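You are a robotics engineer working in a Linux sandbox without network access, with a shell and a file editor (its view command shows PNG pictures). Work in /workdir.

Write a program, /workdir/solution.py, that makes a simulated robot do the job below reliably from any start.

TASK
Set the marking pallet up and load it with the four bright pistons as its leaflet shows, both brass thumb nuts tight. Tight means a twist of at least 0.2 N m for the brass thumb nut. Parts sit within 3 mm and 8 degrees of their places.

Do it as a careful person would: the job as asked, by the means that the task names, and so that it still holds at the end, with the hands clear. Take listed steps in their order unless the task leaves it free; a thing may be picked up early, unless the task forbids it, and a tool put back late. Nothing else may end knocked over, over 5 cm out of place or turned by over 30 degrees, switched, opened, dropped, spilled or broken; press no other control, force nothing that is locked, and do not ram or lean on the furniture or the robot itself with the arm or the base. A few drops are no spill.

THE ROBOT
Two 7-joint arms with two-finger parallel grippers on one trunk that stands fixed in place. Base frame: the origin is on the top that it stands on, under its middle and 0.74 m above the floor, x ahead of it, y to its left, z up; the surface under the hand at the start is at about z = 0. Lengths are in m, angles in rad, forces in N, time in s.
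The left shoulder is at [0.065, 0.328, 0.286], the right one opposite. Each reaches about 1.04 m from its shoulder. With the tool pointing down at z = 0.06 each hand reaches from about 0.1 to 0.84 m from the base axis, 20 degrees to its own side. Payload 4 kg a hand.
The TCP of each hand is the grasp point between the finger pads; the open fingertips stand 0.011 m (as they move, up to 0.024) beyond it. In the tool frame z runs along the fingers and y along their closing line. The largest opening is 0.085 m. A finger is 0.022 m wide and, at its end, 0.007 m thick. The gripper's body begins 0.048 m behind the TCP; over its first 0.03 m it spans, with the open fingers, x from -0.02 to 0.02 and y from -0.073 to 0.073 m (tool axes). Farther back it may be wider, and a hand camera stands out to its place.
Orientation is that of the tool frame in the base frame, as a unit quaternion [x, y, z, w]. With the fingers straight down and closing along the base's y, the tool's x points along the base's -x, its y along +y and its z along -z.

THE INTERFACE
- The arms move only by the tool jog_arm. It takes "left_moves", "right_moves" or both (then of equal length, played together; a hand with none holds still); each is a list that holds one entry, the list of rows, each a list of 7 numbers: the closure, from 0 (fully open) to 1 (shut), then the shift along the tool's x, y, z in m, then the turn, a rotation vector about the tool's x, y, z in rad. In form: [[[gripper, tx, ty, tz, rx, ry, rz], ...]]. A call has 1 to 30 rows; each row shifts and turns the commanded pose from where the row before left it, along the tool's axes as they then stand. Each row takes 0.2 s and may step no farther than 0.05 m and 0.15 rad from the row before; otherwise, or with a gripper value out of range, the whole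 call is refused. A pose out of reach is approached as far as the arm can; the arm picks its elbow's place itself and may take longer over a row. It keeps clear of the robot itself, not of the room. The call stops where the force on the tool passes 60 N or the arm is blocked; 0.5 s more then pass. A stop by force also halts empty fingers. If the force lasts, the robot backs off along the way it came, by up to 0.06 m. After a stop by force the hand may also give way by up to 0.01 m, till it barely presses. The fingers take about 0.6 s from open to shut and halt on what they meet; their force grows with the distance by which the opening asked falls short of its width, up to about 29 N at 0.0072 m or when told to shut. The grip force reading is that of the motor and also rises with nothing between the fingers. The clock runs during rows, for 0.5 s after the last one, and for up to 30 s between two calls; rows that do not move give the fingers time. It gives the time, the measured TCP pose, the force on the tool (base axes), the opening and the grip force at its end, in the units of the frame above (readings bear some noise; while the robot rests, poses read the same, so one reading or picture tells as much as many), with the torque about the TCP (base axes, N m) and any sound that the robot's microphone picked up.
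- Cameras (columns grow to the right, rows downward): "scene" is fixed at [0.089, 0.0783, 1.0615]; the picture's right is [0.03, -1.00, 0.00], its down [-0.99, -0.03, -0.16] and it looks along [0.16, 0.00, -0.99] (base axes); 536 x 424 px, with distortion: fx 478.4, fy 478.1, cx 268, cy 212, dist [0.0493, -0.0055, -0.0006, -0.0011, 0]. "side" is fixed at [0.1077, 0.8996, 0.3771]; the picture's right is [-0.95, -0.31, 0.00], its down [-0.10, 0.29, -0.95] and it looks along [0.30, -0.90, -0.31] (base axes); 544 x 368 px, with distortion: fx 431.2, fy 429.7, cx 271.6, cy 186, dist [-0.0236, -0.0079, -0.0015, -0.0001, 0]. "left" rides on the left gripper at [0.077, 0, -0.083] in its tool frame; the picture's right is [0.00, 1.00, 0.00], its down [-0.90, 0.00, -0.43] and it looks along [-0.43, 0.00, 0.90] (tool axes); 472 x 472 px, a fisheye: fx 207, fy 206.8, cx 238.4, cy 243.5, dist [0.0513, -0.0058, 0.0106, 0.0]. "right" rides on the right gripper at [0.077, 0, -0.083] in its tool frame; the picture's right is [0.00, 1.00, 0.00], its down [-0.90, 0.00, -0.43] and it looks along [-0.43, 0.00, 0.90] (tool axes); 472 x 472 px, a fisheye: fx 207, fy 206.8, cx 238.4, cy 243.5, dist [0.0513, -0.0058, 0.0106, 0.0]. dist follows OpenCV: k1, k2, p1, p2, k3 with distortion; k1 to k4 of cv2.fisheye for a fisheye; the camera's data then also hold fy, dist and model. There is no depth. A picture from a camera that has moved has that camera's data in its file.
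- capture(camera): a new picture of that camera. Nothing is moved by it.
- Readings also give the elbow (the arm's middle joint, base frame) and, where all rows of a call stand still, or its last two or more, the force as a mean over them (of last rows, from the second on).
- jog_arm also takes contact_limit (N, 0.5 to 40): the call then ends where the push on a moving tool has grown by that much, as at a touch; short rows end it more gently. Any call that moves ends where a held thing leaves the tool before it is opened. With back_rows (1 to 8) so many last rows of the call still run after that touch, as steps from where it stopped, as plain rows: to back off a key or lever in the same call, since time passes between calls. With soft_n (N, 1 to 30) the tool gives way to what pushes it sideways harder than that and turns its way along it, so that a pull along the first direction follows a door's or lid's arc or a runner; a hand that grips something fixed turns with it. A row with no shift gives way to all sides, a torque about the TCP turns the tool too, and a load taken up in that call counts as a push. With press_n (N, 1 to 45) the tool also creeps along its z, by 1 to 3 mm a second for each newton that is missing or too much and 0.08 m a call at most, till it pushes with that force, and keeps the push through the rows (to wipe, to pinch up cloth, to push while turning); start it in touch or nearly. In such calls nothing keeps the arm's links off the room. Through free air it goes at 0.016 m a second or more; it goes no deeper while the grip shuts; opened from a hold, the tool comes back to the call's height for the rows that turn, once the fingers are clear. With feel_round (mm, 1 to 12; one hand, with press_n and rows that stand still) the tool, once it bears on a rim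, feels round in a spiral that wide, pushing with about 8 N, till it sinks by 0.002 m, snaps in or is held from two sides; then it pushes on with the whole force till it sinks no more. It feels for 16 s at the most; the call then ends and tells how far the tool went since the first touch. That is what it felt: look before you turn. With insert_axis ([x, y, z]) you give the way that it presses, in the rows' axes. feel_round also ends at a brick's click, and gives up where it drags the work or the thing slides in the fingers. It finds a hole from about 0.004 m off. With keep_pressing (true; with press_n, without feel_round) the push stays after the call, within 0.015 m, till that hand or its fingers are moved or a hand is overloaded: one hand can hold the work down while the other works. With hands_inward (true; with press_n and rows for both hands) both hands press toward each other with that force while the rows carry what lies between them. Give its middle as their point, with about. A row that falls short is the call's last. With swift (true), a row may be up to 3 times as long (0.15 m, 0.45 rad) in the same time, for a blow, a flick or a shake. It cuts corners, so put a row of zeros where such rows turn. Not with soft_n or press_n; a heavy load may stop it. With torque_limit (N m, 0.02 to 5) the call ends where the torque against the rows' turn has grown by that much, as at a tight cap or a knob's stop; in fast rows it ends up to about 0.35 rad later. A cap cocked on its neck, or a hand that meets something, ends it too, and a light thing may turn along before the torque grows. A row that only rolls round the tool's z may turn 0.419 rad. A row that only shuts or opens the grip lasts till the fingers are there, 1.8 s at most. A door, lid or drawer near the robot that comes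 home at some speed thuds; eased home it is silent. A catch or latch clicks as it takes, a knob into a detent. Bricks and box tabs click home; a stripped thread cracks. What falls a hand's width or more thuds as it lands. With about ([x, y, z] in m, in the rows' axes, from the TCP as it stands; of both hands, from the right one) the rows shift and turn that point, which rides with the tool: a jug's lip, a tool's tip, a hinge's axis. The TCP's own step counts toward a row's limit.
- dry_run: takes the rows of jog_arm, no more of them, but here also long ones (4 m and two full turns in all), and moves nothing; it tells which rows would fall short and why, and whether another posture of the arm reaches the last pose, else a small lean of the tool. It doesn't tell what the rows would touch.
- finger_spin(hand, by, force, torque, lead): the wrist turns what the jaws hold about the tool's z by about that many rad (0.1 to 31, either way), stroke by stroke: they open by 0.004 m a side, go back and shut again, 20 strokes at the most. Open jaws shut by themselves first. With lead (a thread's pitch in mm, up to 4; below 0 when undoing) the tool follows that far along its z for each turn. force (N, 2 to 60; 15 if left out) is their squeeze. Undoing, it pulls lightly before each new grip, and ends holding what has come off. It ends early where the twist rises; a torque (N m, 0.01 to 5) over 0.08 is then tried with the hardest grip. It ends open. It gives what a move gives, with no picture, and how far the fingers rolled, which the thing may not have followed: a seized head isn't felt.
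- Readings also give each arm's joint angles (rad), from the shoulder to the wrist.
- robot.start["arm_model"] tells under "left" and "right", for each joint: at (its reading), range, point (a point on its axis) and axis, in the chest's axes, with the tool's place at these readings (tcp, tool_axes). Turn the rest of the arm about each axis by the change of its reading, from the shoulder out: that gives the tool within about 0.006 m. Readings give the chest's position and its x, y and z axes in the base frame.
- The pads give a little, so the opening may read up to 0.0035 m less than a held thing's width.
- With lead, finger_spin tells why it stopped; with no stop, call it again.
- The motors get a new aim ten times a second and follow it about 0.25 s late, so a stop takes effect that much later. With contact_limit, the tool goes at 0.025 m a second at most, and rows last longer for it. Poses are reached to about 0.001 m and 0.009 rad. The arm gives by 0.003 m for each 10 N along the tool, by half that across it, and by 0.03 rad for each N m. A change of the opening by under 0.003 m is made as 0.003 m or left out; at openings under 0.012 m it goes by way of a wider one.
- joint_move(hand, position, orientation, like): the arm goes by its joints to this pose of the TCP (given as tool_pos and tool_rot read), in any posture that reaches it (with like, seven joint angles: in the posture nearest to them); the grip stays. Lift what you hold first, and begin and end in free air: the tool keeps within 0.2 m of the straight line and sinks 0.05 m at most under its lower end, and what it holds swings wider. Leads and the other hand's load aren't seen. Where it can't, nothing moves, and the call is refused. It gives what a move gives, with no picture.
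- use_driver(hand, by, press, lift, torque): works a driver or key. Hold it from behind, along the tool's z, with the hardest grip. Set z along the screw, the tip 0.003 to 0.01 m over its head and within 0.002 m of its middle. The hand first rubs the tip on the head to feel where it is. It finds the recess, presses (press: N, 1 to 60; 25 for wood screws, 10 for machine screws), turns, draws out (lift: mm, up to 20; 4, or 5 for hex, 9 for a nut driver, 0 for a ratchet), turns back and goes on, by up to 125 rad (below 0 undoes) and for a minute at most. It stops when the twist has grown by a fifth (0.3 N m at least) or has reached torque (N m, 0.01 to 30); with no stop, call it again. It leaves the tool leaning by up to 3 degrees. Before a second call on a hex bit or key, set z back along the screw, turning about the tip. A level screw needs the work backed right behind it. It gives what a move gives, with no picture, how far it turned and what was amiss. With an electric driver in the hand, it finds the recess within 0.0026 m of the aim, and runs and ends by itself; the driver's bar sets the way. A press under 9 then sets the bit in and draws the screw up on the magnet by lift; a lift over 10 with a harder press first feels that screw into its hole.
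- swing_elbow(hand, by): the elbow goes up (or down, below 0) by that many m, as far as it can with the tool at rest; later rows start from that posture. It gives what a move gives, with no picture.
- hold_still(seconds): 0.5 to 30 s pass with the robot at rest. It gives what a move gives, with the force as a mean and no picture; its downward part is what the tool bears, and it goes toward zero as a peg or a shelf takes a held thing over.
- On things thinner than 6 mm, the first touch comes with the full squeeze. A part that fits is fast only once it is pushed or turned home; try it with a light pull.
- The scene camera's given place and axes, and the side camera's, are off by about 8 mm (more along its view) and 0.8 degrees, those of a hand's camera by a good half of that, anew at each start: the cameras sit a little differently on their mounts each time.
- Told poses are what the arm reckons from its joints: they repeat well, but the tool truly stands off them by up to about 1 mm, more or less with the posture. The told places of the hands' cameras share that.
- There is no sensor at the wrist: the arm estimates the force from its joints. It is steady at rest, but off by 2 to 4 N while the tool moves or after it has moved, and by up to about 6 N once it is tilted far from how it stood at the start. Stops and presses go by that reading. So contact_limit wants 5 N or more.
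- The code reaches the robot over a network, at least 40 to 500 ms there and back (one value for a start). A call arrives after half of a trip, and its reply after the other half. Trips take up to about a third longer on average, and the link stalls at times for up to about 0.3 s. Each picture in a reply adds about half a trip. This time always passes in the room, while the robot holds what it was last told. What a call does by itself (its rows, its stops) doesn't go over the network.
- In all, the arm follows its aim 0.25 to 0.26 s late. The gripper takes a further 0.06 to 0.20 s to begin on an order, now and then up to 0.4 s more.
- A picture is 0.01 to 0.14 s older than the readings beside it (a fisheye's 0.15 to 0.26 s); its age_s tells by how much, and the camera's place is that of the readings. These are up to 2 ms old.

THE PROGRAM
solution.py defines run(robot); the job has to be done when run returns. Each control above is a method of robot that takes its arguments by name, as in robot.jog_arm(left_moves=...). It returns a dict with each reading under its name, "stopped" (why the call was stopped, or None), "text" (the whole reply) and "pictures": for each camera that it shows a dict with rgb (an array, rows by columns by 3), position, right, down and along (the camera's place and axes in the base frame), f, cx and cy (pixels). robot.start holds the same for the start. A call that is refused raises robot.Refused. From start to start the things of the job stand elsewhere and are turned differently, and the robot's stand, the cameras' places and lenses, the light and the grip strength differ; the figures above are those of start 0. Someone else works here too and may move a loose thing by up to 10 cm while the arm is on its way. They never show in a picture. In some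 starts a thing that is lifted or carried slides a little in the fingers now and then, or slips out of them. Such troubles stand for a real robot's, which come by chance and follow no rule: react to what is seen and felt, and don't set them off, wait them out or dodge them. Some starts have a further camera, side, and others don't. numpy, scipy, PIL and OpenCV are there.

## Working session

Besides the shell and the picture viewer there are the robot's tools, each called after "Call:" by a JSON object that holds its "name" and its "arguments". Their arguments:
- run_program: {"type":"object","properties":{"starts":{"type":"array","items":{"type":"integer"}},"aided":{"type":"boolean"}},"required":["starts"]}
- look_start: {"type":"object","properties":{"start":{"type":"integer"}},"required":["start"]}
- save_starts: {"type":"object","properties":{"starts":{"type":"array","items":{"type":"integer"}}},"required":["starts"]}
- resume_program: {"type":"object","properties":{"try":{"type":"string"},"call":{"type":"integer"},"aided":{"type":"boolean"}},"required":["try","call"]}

Start 0 reads:
time: 0.0
left_tool_pos: [0.4173, 0.3484, 0.3251]
left_tool_rot: [0.0, 1.0, 0.0, 0.0]
left_ft_force: [0.0, 0.0, 0.0]
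left_torque: [0.0, 0.0, 0.0]
left_opening: 0.0853
left_grip_force: 0.0
left_joint angles: [1.988, -0.578, 1.436, 1.7, 0.572, 1.536, 2.541]
left_elbow: [0.1612, 0.531, 0.6419]
right_tool_pos: [0.3759, 0.0164, 0.319]
right_tool_rot: [0.0, 1.0, 0.0, 0.0]
right_ft_force: [0.0, 0.0, 0.0]
right_torque: [0.0, 0.0, 0.0]
right_opening: 0.0853
right_grip_force: 0.1
right_joint angles: [0.831, 0.386, 0.003, 1.335, 0.0, 1.421, 2.313]
right_elbow: [0.171, -0.217, 0.6759]
chest position: [-0.0, -0.0001, 0.2858]
chest axes: [[1.0, 0.0, 0.0], [0.0, 1.0, 0.0], [0.0, 0.0, 1.0]]
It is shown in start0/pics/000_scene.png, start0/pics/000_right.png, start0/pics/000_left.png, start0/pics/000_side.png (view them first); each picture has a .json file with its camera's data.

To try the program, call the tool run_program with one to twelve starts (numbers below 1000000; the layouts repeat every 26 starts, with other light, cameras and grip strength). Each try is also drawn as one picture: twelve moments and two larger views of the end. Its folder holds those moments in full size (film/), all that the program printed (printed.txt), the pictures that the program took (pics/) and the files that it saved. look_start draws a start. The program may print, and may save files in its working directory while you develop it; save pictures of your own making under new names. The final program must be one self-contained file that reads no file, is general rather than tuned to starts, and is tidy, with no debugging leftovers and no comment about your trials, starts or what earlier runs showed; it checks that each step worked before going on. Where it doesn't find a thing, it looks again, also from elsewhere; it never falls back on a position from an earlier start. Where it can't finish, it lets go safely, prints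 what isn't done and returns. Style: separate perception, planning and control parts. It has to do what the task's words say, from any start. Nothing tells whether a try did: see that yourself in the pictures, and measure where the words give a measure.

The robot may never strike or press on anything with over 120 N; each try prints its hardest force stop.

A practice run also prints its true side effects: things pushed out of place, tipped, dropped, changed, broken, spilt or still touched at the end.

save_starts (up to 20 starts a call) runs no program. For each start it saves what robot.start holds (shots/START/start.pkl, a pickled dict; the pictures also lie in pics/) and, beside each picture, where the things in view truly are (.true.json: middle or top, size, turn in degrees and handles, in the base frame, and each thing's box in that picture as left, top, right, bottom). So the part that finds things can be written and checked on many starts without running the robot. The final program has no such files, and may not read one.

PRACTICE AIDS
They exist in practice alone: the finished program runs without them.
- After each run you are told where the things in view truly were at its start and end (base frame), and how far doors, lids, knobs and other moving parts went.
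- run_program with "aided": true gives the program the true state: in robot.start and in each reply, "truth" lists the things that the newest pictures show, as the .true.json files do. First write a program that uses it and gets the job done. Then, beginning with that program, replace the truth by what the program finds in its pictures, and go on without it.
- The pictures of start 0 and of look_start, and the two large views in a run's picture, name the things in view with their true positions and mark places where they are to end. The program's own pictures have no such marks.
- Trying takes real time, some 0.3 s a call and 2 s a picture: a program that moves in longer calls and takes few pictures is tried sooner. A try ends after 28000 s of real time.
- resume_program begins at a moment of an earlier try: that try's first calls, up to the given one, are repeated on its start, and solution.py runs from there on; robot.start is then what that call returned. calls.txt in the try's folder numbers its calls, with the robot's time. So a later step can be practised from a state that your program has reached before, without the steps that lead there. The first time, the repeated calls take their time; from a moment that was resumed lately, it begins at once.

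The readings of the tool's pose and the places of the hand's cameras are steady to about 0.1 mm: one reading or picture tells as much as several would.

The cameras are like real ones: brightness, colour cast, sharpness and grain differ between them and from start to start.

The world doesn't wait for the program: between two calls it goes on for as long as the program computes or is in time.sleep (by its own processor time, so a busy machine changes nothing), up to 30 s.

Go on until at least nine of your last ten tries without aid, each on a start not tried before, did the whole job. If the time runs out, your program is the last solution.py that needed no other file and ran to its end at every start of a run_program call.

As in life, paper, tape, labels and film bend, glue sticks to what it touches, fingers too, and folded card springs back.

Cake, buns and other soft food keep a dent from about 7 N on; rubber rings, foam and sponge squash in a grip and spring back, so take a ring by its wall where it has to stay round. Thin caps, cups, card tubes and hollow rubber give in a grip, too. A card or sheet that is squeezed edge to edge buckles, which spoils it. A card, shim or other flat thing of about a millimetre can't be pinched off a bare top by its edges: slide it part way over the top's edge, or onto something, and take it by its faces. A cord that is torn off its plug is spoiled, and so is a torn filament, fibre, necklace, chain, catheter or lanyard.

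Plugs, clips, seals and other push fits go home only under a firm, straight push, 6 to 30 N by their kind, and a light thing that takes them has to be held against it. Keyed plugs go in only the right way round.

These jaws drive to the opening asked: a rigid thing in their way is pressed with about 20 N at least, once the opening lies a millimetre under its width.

```bash
cd /workdir; ls -laR . | head -50; for f in start0/pics/*.json; do echo $f; cat $f; echo; done; nproc; free -g; python3 -c "import cv2, scipy, numpy; print(cv2.__version__, scipy.__version__, numpy.__version__)"; pip list 2>/dev/null
```

```text
.:
total 16
drwxr-xr-x  4 agent agent 4096 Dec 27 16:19 .
drwxr-xr-x 22 root  root  4096 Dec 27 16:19 ..
drwxr-xr-x  2 agent agent 4096 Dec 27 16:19 pics
drwxr-xr-x  3 agent agent 4096 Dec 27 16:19 start0

./pics:
total 8
drwxr-xr-x 2 agent agent 4096 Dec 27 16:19 .
drwxr-xr-x 4 agent agent 4096 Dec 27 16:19 ..

./start0:
total 12
drwxr-xr-x 3 agent agent 4096 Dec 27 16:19 .
drwxr-xr-x 4 agent agent 4096 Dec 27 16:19 ..
drwxr-xr-x 2 agent agent 4096 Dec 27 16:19 pics

./start0/pics:
total 1248
drwxr-xr-x 2 agent agent   4096 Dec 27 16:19 .
drwxr-xr-x 3 agent agent   4096 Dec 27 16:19 ..
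-rw-r--r-- 1 agent agent    264 Jan  1  1970 000_left.json
-rw-r--r-- 1 agent agent 295855 Jan  1  1970 000_left.png
-rw-r--r-- 1 agent agent    265 Jan  1  1970 000_right.json
-rw-r--r-- 1 agent agent 304667 Jan  1  1970 000_right.png
-rw-r--r-- 1 agent agent    277 Jan  1  1970 000_scene.json
-rw-r--r-- 1 agent agent 313636 Jan  1  1970 000_scene.png
-rw-r--r-- 1 agent agent    280 Jan  1  1970 000_side.json
-rw-r--r-- 1 agent agent 328163 Jan  1  1970 000_side.png
start0/pics/000_left.json
{"position": [0.34, 0.349, 0.4077], "right": [-0.0008, 1.0, 0.001], "down": [0.9026, 0.0003, 0.4303], "along": [0.4303, 0.0013, -0.9026], "f": 207.0, "cx": 238.4, "cy": 243.5, "fy": 206.8, "dist": [0.0513, -0.0058, 0.0106, 0.0], "model": "fisheye", "age_s": 0.178}
start0/pics/000_right.json
{"position": [0.299, 0.0169, 0.4018], "right": [-0.0, 1.0, 0.0004], "down": [0.9029, -0.0002, 0.4299], "along": [0.4299, 0.0004, -0.9029], "f": 207.0, "cx": 238.4, "cy": 243.5, "fy": 206.8, "dist": [0.0513, -0.0058, 0.0106, 0.0], "model": "fisheye", "age_s": 0.235}
start0/pics/000_scene.json
{"position": [0.089, 0.0783, 1.0615], "right": [0.0264, -0.9997, 0.0], "down": [-0.9862, -0.0261, -0.1637], "along": [0.1636, 0.0043, -0.9865], "f": 478.4, "cx": 268.0, "cy": 212.0, "fy": 478.1, "dist": [0.0493, -0.0055, -0.0006, -0.0011, 0], "model": "radial", "age_s": 0.044}
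start0/pics/000_side.json
{"position": [0.1077, 0.8996, 0.3771], "right": [-0.9502, -0.3118, 0.0], "down": [-0.0959, 0.2923, -0.9515], "along": [0.2967, -0.9041, -0.3077], "f": 431.2, "cx": 271.6, "cy": 186.0, "fy": 429.7, "dist": [-0.0236, -0.0079, -0.0015, -0.0001, 0], "model": "radial", "age_s": 0.051}
2
               total        used        free      shared  buff/cache   available
Mem:               3           0           3           0           0           3
Swap:              0           0           0
4.12.0 1.16.1 2.3.5
```

View /workdir/start0/pics/000_scene.png

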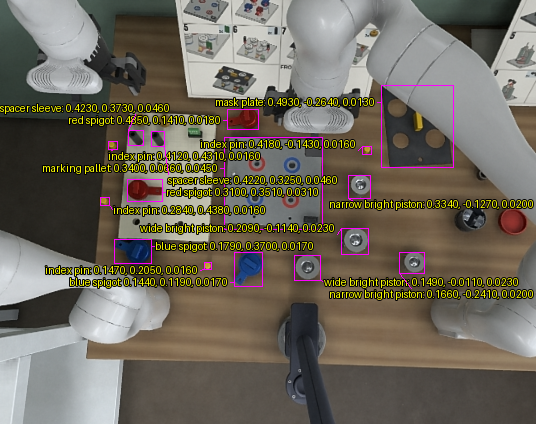

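View /workdir/start0/pics/000_right.png

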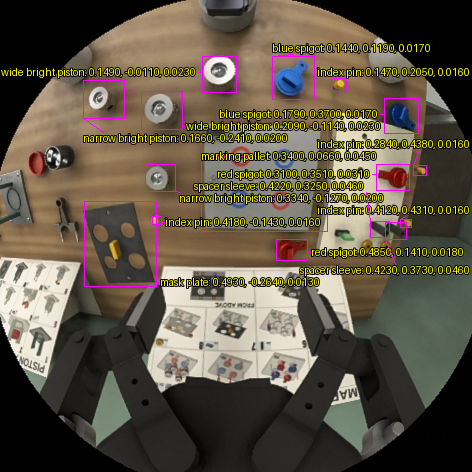

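View /workdir/start0/pics/000_left.png

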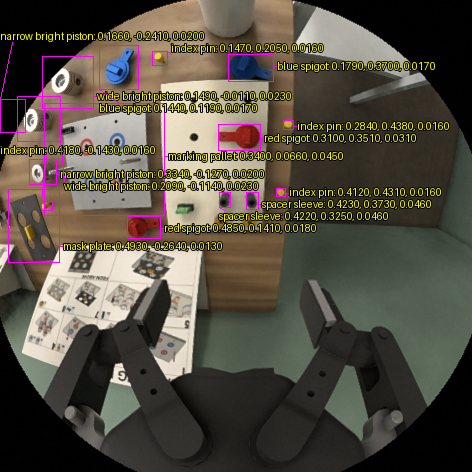

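View /workdir/start0/pics/000_side.png

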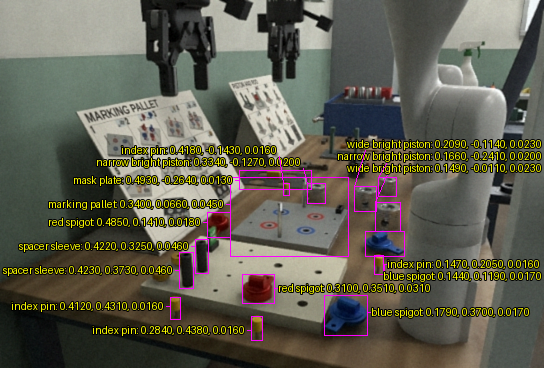

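Call:
{"name": "save_starts", "arguments": {"starts": [0,1,2,3,4,5,6,7,8,9,10,11,12,13,14,15,16,17,18,19]}}

```text
shots/0: start.pkl, pics/000_scene.true.json, pics/000_right.true.json, pics/000_left.true.json, pics/000_side.true.json
shots/1: start.pkl, pics/000_scene.true.json, pics/000_right.true.json, pics/000_left.true.json, pics/000_side.true.json
shots/2: start.pkl, pics/000_scene.true.json, pics/000_right.true.json, pics/000_left.true.json, pics/000_side.true.json
shots/3: start.pkl, pics/000_scene.true.json, pics/000_right.true.json, pics/000_left.true.json, pics/000_side.true.json
shots/4: start.pkl, pics/000_scene.true.json, pics/000_right.true.json, pics/000_left.true.json, pics/000_side.true.json
shots/5: start.pkl, pics/000_scene.true.json, pics/000_right.true.json, pics/000_left.true.json, pics/000_side.true.json
shots/6: start.pkl, pics/000_scene.true.json, pics/000_right.true.json, pics/000_left.true.json, pics/000_side.true.json
shots/7: start.pkl, pics/000_scene.true.json, pics/000_right.true.json, pics/000_left.true.json, pics/000_side.true.json
shots/8: start.pkl, pics/000_scene.true.json, pics/000_right.true.json, pics/000_left.true.json, pics/000_side.true.json
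shots/9: start.pkl, pics/000_scene.true.json, pics/000_right.true.json, pics/000_left.true.json, pics/000_side.true.json
shots/10: start.pkl, pics/000_scene.true.json, pics/000_right.true.json, pics/000_left.true.json, pics/000_side.true.json
shots/11: start.pkl, pics/000_scene.true.json, pics/000_right.true.json, pics/000_left.true.json, pics/000_side.true.json
shots/12: start.pkl, pics/000_scene.true.json, pics/000_right.true.json, pics/000_left.true.json, pics/000_side.true.json
shots/13: start.pkl, pics/000_scene.true.json, pics/000_right.true.json, pics/000_left.true.json, pics/000_side.true.json
shots/14: start.pkl, pics/000_scene.true.json, pics/000_right.true.json, pics/000_left.true.json, pics/000_side.true.json
shots/15: start.pkl, pics/000_scene.true.json, pics/000_right.true.json, pics/000_left.true.json, pics/000_side.true.json
shots/16: start.pkl, pics/000_scene.true.json, pics/000_right.true.json, pics/000_left.true.json, pics/000_side.true.json
shots/17: start.pkl, pics/000_scene.true.json, pics/000_right.true.json, pics/000_left.true.json, pics/000_side.true.json
shots/18: start.pkl, pics/000_scene.true.json, pics/000_right.true.json, pics/000_left.true.json, pics/000_side.true.json
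shots/19: start.pkl, pics/000_scene.true.json, pics/000_right.true.json, pics/000_left.true.json, pics/000_side.true.json
```

Call:
{"name": "save_starts", "arguments": {"starts": [20,21,22,23,24,25]}}

```text
shots/20: start.pkl, pics/000_scene.true.json, pics/000_right.true.json, pics/000_left.true.json, pics/000_side.true.json
shots/21: start.pkl, pics/000_scene.true.json, pics/000_right.true.json, pics/000_left.true.json, pics/000_side.true.json
shots/22: start.pkl, pics/000_scene.true.json, pics/000_right.true.json, pics/000_left.true.json, pics/000_side.true.json
shots/23: start.pkl, pics/000_scene.true.json, pics/000_right.true.json, pics/000_left.true.json, pics/000_side.true.json
shots/24: start.pkl, pics/000_scene.true.json, pics/000_right.true.json, pics/000_left.true.json, pics/000_side.true.json
shots/25: start.pkl, pics/000_scene.true.json, pics/000_right.true.json, pics/000_left.true.json, pics/000_side.true.json
```

```bash
cd /workdir; ls -R shots/0; cat shots/0/pics/000_scene.true.json; python3 -c "
import pickle
d=pickle.load(open('shots/0/start.pkl','rb'))
for k,v in d.items():
    if k=='pictures':
        for c,p in v.items(): print(c,{a:(b.shape if hasattr(b,'shape') and a=='rgb' else b) for a,b in p.items()})
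    else: print(k,':',v)
"
```

```text
shots/0:
pics
start.pkl

shots/0/pics:
000_left.json
000_left.png
000_left.true.json
000_right.json
000_right.png
000_right.true.json
000_scene.json
000_scene.png
000_scene.true.json
000_side.json
000_side.png
000_side.true.json
{"time_s": 0.0, "things": [{"name": "marking pallet", "centre": [0.34, 0.066, 0.045], "size": [0.212, 0.2, 0.09], "yaw": -91.0, "tilt": 0, "foot_top_z": [0.0, 0.09], "box": [224, 137, 322, 229]}, {"name": "blue spigot", "centre": [0.179, 0.37, 0.017], "size": [0.053, 0.078, 0.034], "yaw": 161.0, "tilt": 0, "foot_top_z": [0.0, 0.034], "box": [114, 239, 151, 263]}, {"name": "index pin", "centre": [0.147, 0.205, 0.016], "size": [0.014, 0.014, 0.032], "yaw": 2.0, "tilt": 0, "foot_top_z": [0.0, 0.032], "box": [204, 262, 211, 269]}, {"name": "wide bright piston", "centre": [0.149, -0.011, 0.023], "size": [0.052, 0.052, 0.046], "yaw": 172.0, "tilt": 0, "foot_top_z": [0.0, 0.046], "box": [294, 255, 320, 280]}, {"name": "red spigot", "centre": [0.485, 0.141, 0.018], "size": [0.045, 0.074, 0.041], "yaw": -174.0, "tilt": 12, "foot_top_z": [-0.01, 0.046], "box": [227, 109, 258, 129]}, {"name": "index pin", "centre": [0.284, 0.438, 0.016], "size": [0.014, 0.014, 0.032], "yaw": -167.0, "tilt": 0, "foot_top_z": [0.0, 0.032], "box": [100, 197, 109, 205]}, {"name": "narrow bright piston", "centre": [0.166, -0.241, 0.02], "size": [0.044, 0.044, 0.039], "yaw": 120.0, "tilt": 0, "foot_top_z": [0.0, 0.039], "box": [399, 252, 424, 273]}, {"name": "red spigot", "centre": [0.31, 0.351, 0.031], "size": [0.045, 0.074, 0.041], "yaw": -1.0, "tilt": 0, "foot_top_z": [0.01, 0.051], "box": [127, 179, 162, 201]}, {"name": "index pin", "centre": [0.412, 0.431, 0.016], "size": [0.014, 0.014, 0.032], "yaw": 96.0, "tilt": 0, "foot_top_z": [0.0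, 0.032], "box": [108, 141, 117, 149]}, {"name": "narrow bright piston", "centre": [0.334, -0.127, 0.02], "size": [0.044, 0.044, 0.039], "yaw": 110.0, "tilt": 0, "foot_top_z": [0.0, 0.039], "box": [348, 175, 370, 198]}, {"name": "blue spigot", "centre": [0.144, 0.119, 0.017], "size": [0.053, 0.078, 0.034], "yaw": -123.0, "tilt": 0, "foot_top_z": [0.0, 0.034], "box": [234, 252, 262, 286]}, {"name": "index pin", "centre": [0.418, -0.143, 0.016], "size": [0.014, 0.014, 0.032], "yaw": -172.0, "tilt": 0, "foot_top_z": [0.0, 0.032], "box": [362, 146, 371, 154]}, {"name": "wide bright piston", "centre": [0.209, -0.114, 0.023], "size": [0.052, 0.052, 0.046], "yaw": 11.0, "tilt": 0, "foot_top_z": [0.0, 0.046], "box": [341, 228, 368, 254]}, {"name": "spacer sleeve", "centre": [0.423, 0.373, 0.046], "size": [0.018, 0.017, 0.053], "yaw": -91.0, "tilt": 0, "foot_top_z": [0.02, 0.073], "box": [128, 130, 143, 145]}, {"name": "spacer sleeve", "centre": [0.422, 0.325, 0.046], "size": [0.018, 0.017, 0.053], "yaw": -91.0, "tilt": 0, "foot_top_z": [0.02, 0.073], "box": [151, 131, 164, 146]}, {"name": "mask plate", "centre": [0.493, -0.264, 0.013], "size": [0.204, 0.144, 0.025], "yaw": -175.0, "tilt": 0, "foot_top_z": [0.0, 0.025], "box": [381, 85, 453, 167]}]}stopped : None
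text : time: 0.0
left_tool_pos: [0.4173, 0.3484, 0.3251]
left_tool_rot: [0.0, 1.0, 0.0, 0.0]
left_ft_force: [0.0, 0.0, 0.0]
left_torque: [0.0, 0.0, 0.0]
left_opening: 0.0853
left_grip_force: 0.0
left_joint angles: [1.988, -0.578, 1.436, 1.7, 0.572, 1.536, 2.541]
left_elbow: [0.1612, 0.531, 0.6419]
right_tool_pos: [0.3759, 0.0164, 0.319]
right_tool_rot: [0.0, 1.0, 0.0, 0.0]
right_ft_force: [0.0, 0.0, 0.0]
right_torque: [0.0, 0.0, 0.0]
right_opening: 0.0853
right_grip_force: 0.1
right_joint angles: [0.831, 0.386, 0.003, 1.335, 0.0, 1.421, 2.313]
right_elbow: [0.171, -0.217, 0.6759]
chest position: [-0.0, -0.0001, 0.2858]
chest axes: [[1.0, 0.0, 0.0], [0.0, 1.0, 0.0], [0.0, 0.0, 1.0]]
time : 0.0
left_tool_pos : [0.4173, 0.3484, 0.3251]
left_tool_rot : [0.0, 1.0, 0.0, 0.0]
left_ft_force : [0.0, 0.0, 0.0]
left_torque : [0.0, 0.0, 0.0]
left_opening : 0.0853
left_grip_force : 0.0
left_joint angles : [1.988, -0.578, 1.436, 1.7, 0.572, 1.536, 2.541]
left_elbow : [0.1612, 0.531, 0.6419]
right_tool_pos : [0.3759, 0.0164, 0.319]
right_tool_rot : [0.0, 1.0, 0.0, 0.0]
right_ft_force : [0.0, 0.0, 0.0]
right_torque : [0.0, 0.0, 0.0]
right_opening : 0.0853
right_grip_force : 0.1
right_joint angles : [0.831, 0.386, 0.003, 1.335, 0.0, 1.421, 2.313]
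right_elbow : [0.171, -0.217, 0.6759]
chest position : [-0.0, -0.0001, 0.2858]
chest axes : [[1.0, 0.0, 0.0], [0.0, 1.0, 0.0], [0.0, 0.0, 1.0]]
scene {'position': array([0.089 , 0.0783, 1.0615]), 'right': array([ 0.0264, -0.9997,  0.    ]), 'down': array([-0.9862, -0.0261, -0.1637]), 'along': array([ 0.1636,  0.0043, -0.9865]), 'f': 478.4, 'cx': 268.0, 'cy': 212.0, 'fy': 478.1, 'dist': array([ 0.0493, -0.0055, -0.0006, -0.0011,  0.    ]), 'model': 'radial', 'age_s': 0.044, 'rgb': (424, 536, 3)}
right {'position': array([0.299 , 0.0169, 0.4018]), 'right': array([-0.e+00,  1.e+00,  4.e-04]), 'down': array([ 9.029e-01, -2.000e-04,  4.299e-01]), 'along': array([ 4.299e-01,  4.000e-04, -9.029e-01]), 'f': 207.0, 'cx': 238.4, 'cy': 243.5, 'fy': 206.8, 'dist': array([ 0.0513, -0.0058,  0.0106,  0.    ]), 'model': 'fisheye', 'age_s': 0.235, 'rgb': (472, 472, 3)}
left {'position': array([0.34  , 0.349 , 0.4077]), 'right': array([-8.e-04,  1.e+00,  1.e-03]), 'down': array([9.026e-01, 3.000e-04, 4.303e-01]), 'along': array([ 0.4303,  0.0013, -0.9026]), 'f': 207.0, 'cx': 238.4, 'cy': 243.5, 'fy': 206.8, 'dist': array([ 0.0513, -0.0058,  0.0106,  0.    ]), 'model': 'fisheye', 'age_s': 0.178, 'rgb': (472, 472, 3)}
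side {'position': array([0.1077, 0.8996, 0.3771]), 'right': array([-0.9502, -0.3118,  0.    ]), 'down': array([-0.0959,  0.2923, -0.9515]), 'along': array([ 0.2967, -0.9041, -0.3077]), 'f': 431.2, 'cx': 271.6, 'cy': 186.0, 'fy': 429.7, 'dist': array([-0.0236, -0.0079, -0.0015, -0.0001,  0.    ]), 'model': 'radial', 'age_s': 0.051, 'rgb': (368, 544, 3)}
arm_model : {'left': {'at': [1.98793, -0.57701, 1.43606, 1.6996, 0.57212, 1.53519, 2.54137], 'range': [[-3.05433, 3.05433], [-2.19911, 2.19911], [-3.05433, 3.05433], [0.03491, 2.53073], [-3.05433, 3.05433], [-2.04204, 2.04204], [-3.05433, 3.05433]], 'point': [[0.06, 0.33, -0.1283], [0.0649, 0.3278, 0.0], [0.1172, 0.4301, 0.1764], [0.1608, 0.5306, 0.3561], [0.3298, 0.4084, 0.3523], [0.4171, 0.3485, 0.3486], [0.4171, 0.3484, 0.1811]], 'axis': [[0.0, 0.0, -1.0], [0.9142, -0.4052, 0.0], [0.221, 0.4987, 0.8381], [0.4594, 0.7049, -0.5405], [0.8248, -0.5644, -0.035], [0.5647, 0.8253, 0.0006], [0.0008, 0.0002, -1.0]], 'slides': [False, False, False, False, False, False, False], 'tcp': [0.4172, 0.3484, 0.0391], 'tool_axes': [[-1.0, -0.0001, -0.0008], [-0.0001, 1.0, 0.0002], [0.0008, 0.0002, -1.0]]}, 'right': {'at': [0.83078, 0.38519, 0.00279, 1.33605, 0.0, 1.42035, 2.31256], 'range': [[-3.05433, 3.05433], [-2.19911, 2.19911], [-3.05433, 3.05433], [0.03491, 2.53073], [-3.05433, 3.05433], [-2.04204, 2.04204], [-3.05433, 3.05433]], 'point': [[0.06, -0.33, -0.1283], [0.064, -0.3336, 0.0], [0.122, -0.2795, 0.195], [0.1706, -0.2169, 0.39], [0.3053, -0.0608, 0.3587], [0.376, 0.0165, 0.3428], [0.376, 0.0165, 0.1754]], 'axis': [[0.0, 0.0, 1.0], [-0.7384, 0.6743, 0.0], [-0.2534, -0.2775, -0.9267], [-0.7367, 0.6762, -0.001], [-0.6687, -0.7283, 0.1498], [-0.7367, 0.6762, -0.001], [-0.0008, 0.0006, 1.0]], 'slides': [False, False, False, False,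 False, False, False], 'tcp': [0.3761, 0.0164, 0.0333], 'tool_axes': [[-1.0, 0.0008, -0.0008], [0.0008, 1.0, -0.0006], [0.0008, -0.0006, -1.0]]}}
```

```bash
cd /workdir; mkdir -p tmp; python3 -c "
import cv2
for c in ['scene','right','left','side']:
    im=cv2.imread(f'shots/0/pics/000_{c}.png')
    cv2.imwrite(f'tmp/{c}.png',cv2.resize(im,None,fx=2.5,fy=2.5,interpolation=cv2.INTER_CUBIC))
"
```

```text
(no output)
```

View /workdir/tmp/scene.png

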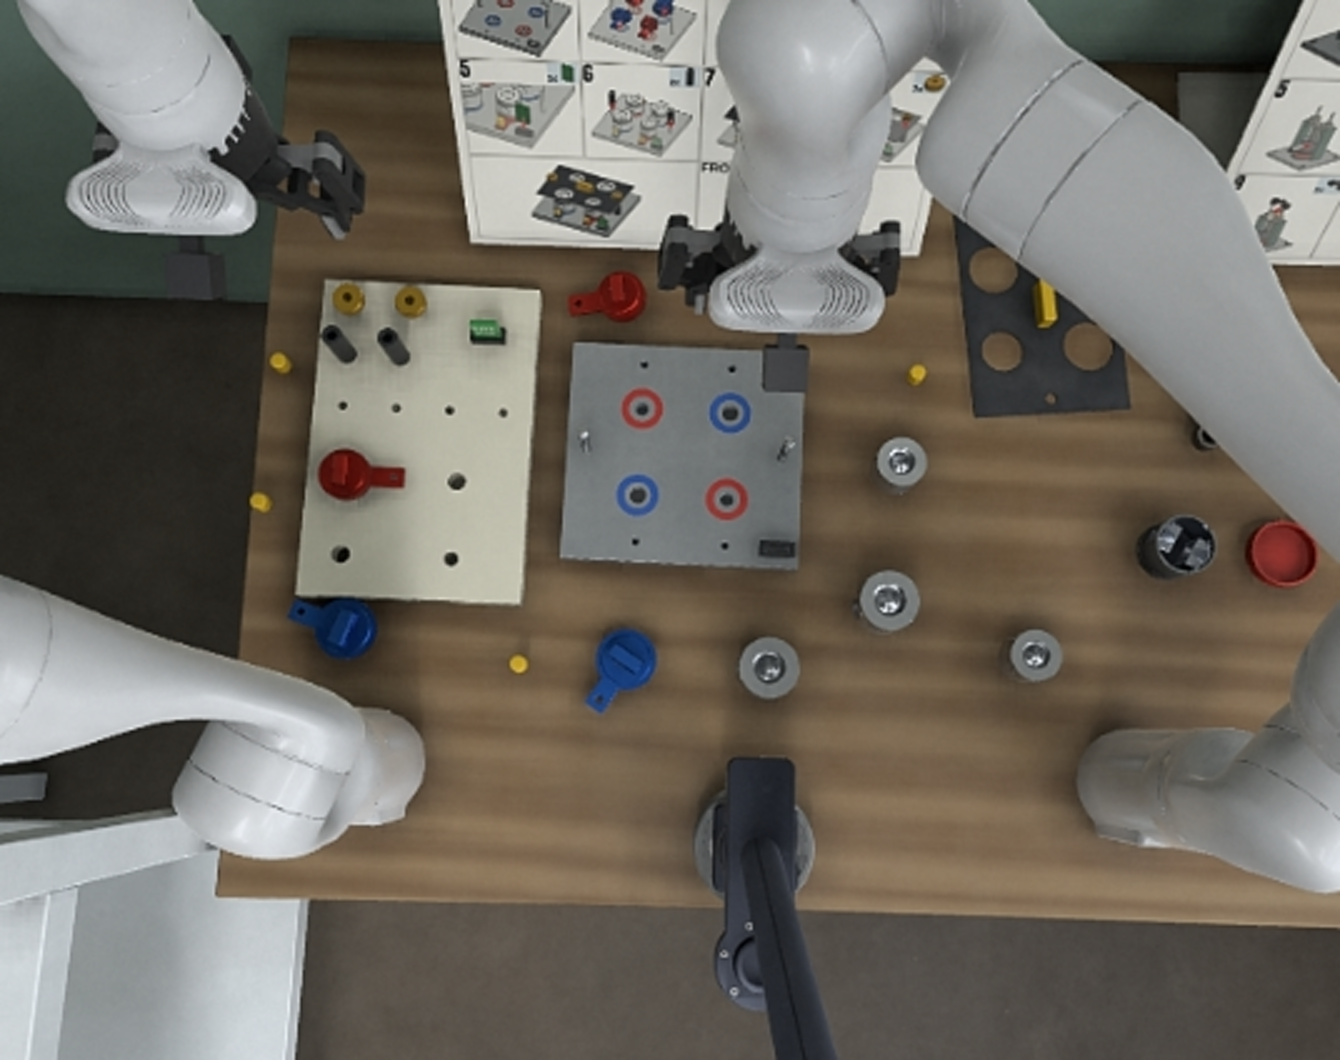

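View /workdir/tmp/right.png

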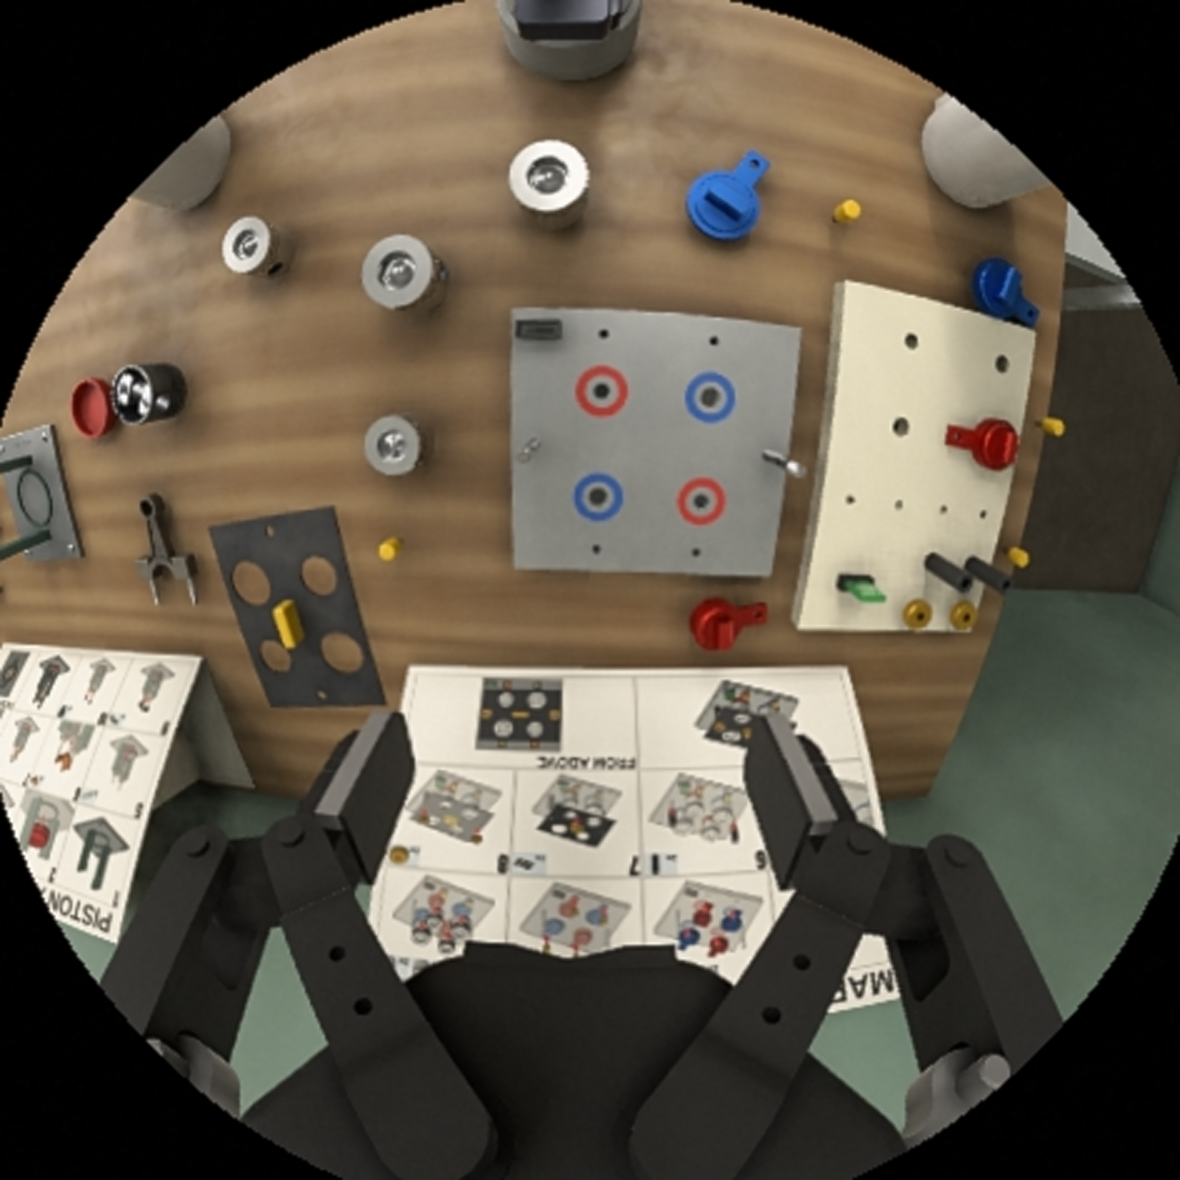

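View /workdir/tmp/side.png

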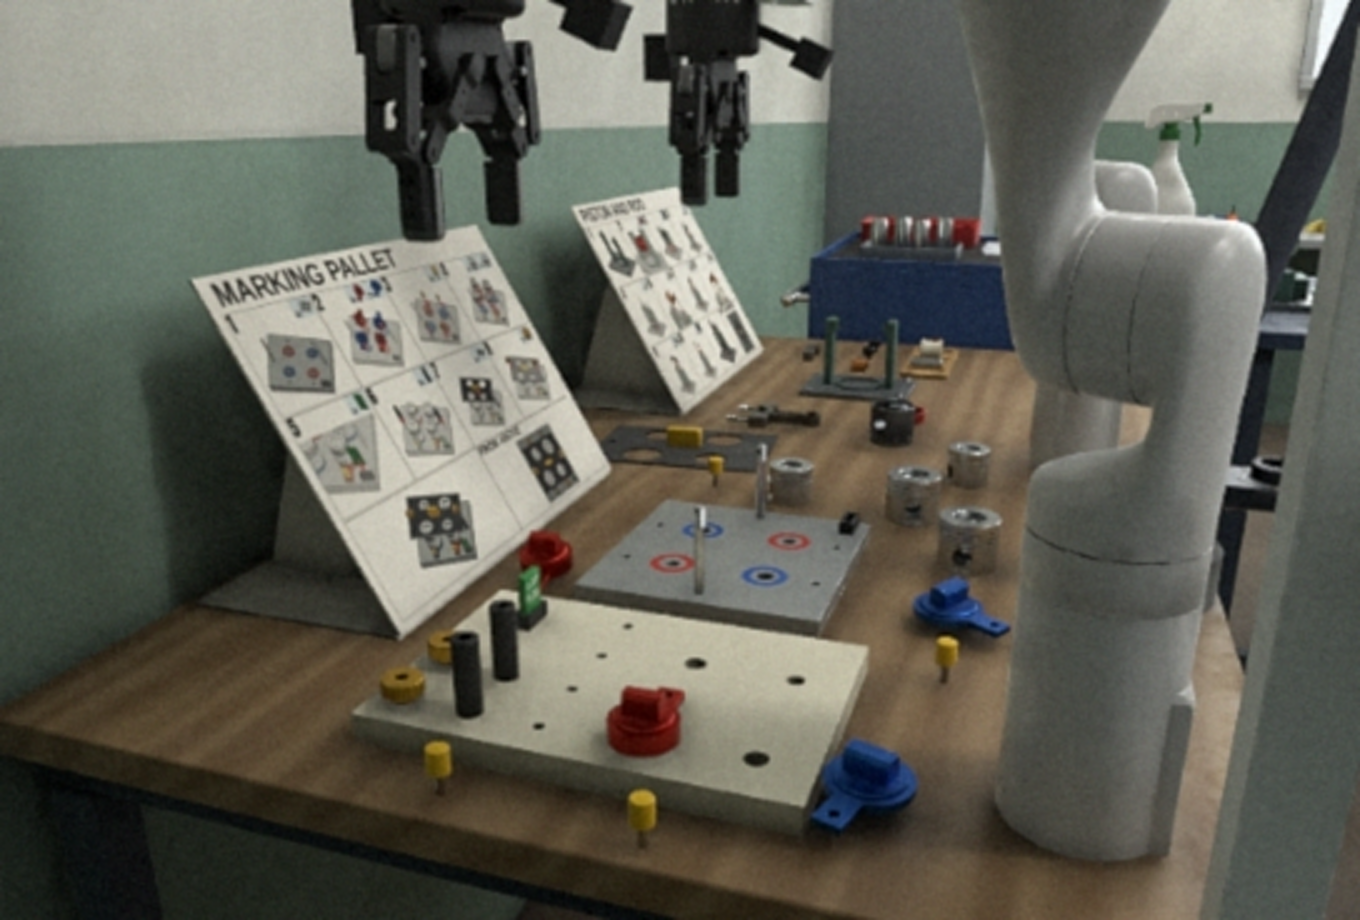

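```bash
cd /workdir; python3 -c "
import cv2, numpy as np
for k in range(0,26,6):
    ims=[]
    for s in range(k,k+6):
        if s<26:
            im=cv2.imread(f'shots/{s}/pics/000_scene.png')
            im=cv2.resize(im,(640,506),interpolation=cv2.INTER_CUBIC)
            cv2.putText(im,str(s),(10,30),0,1,(0,255,255),2)
        else: im=np.zeros((506,640,3),np.uint8)
        ims.append(im)
    cv2.imwrite(f'tmp/m{k}.png',np.vstack([np.hstack(ims[:3]),np.hstack(ims[3:])]))
"; ls shots/*/pics/000_side.png | wc -l
```

```text
26
```

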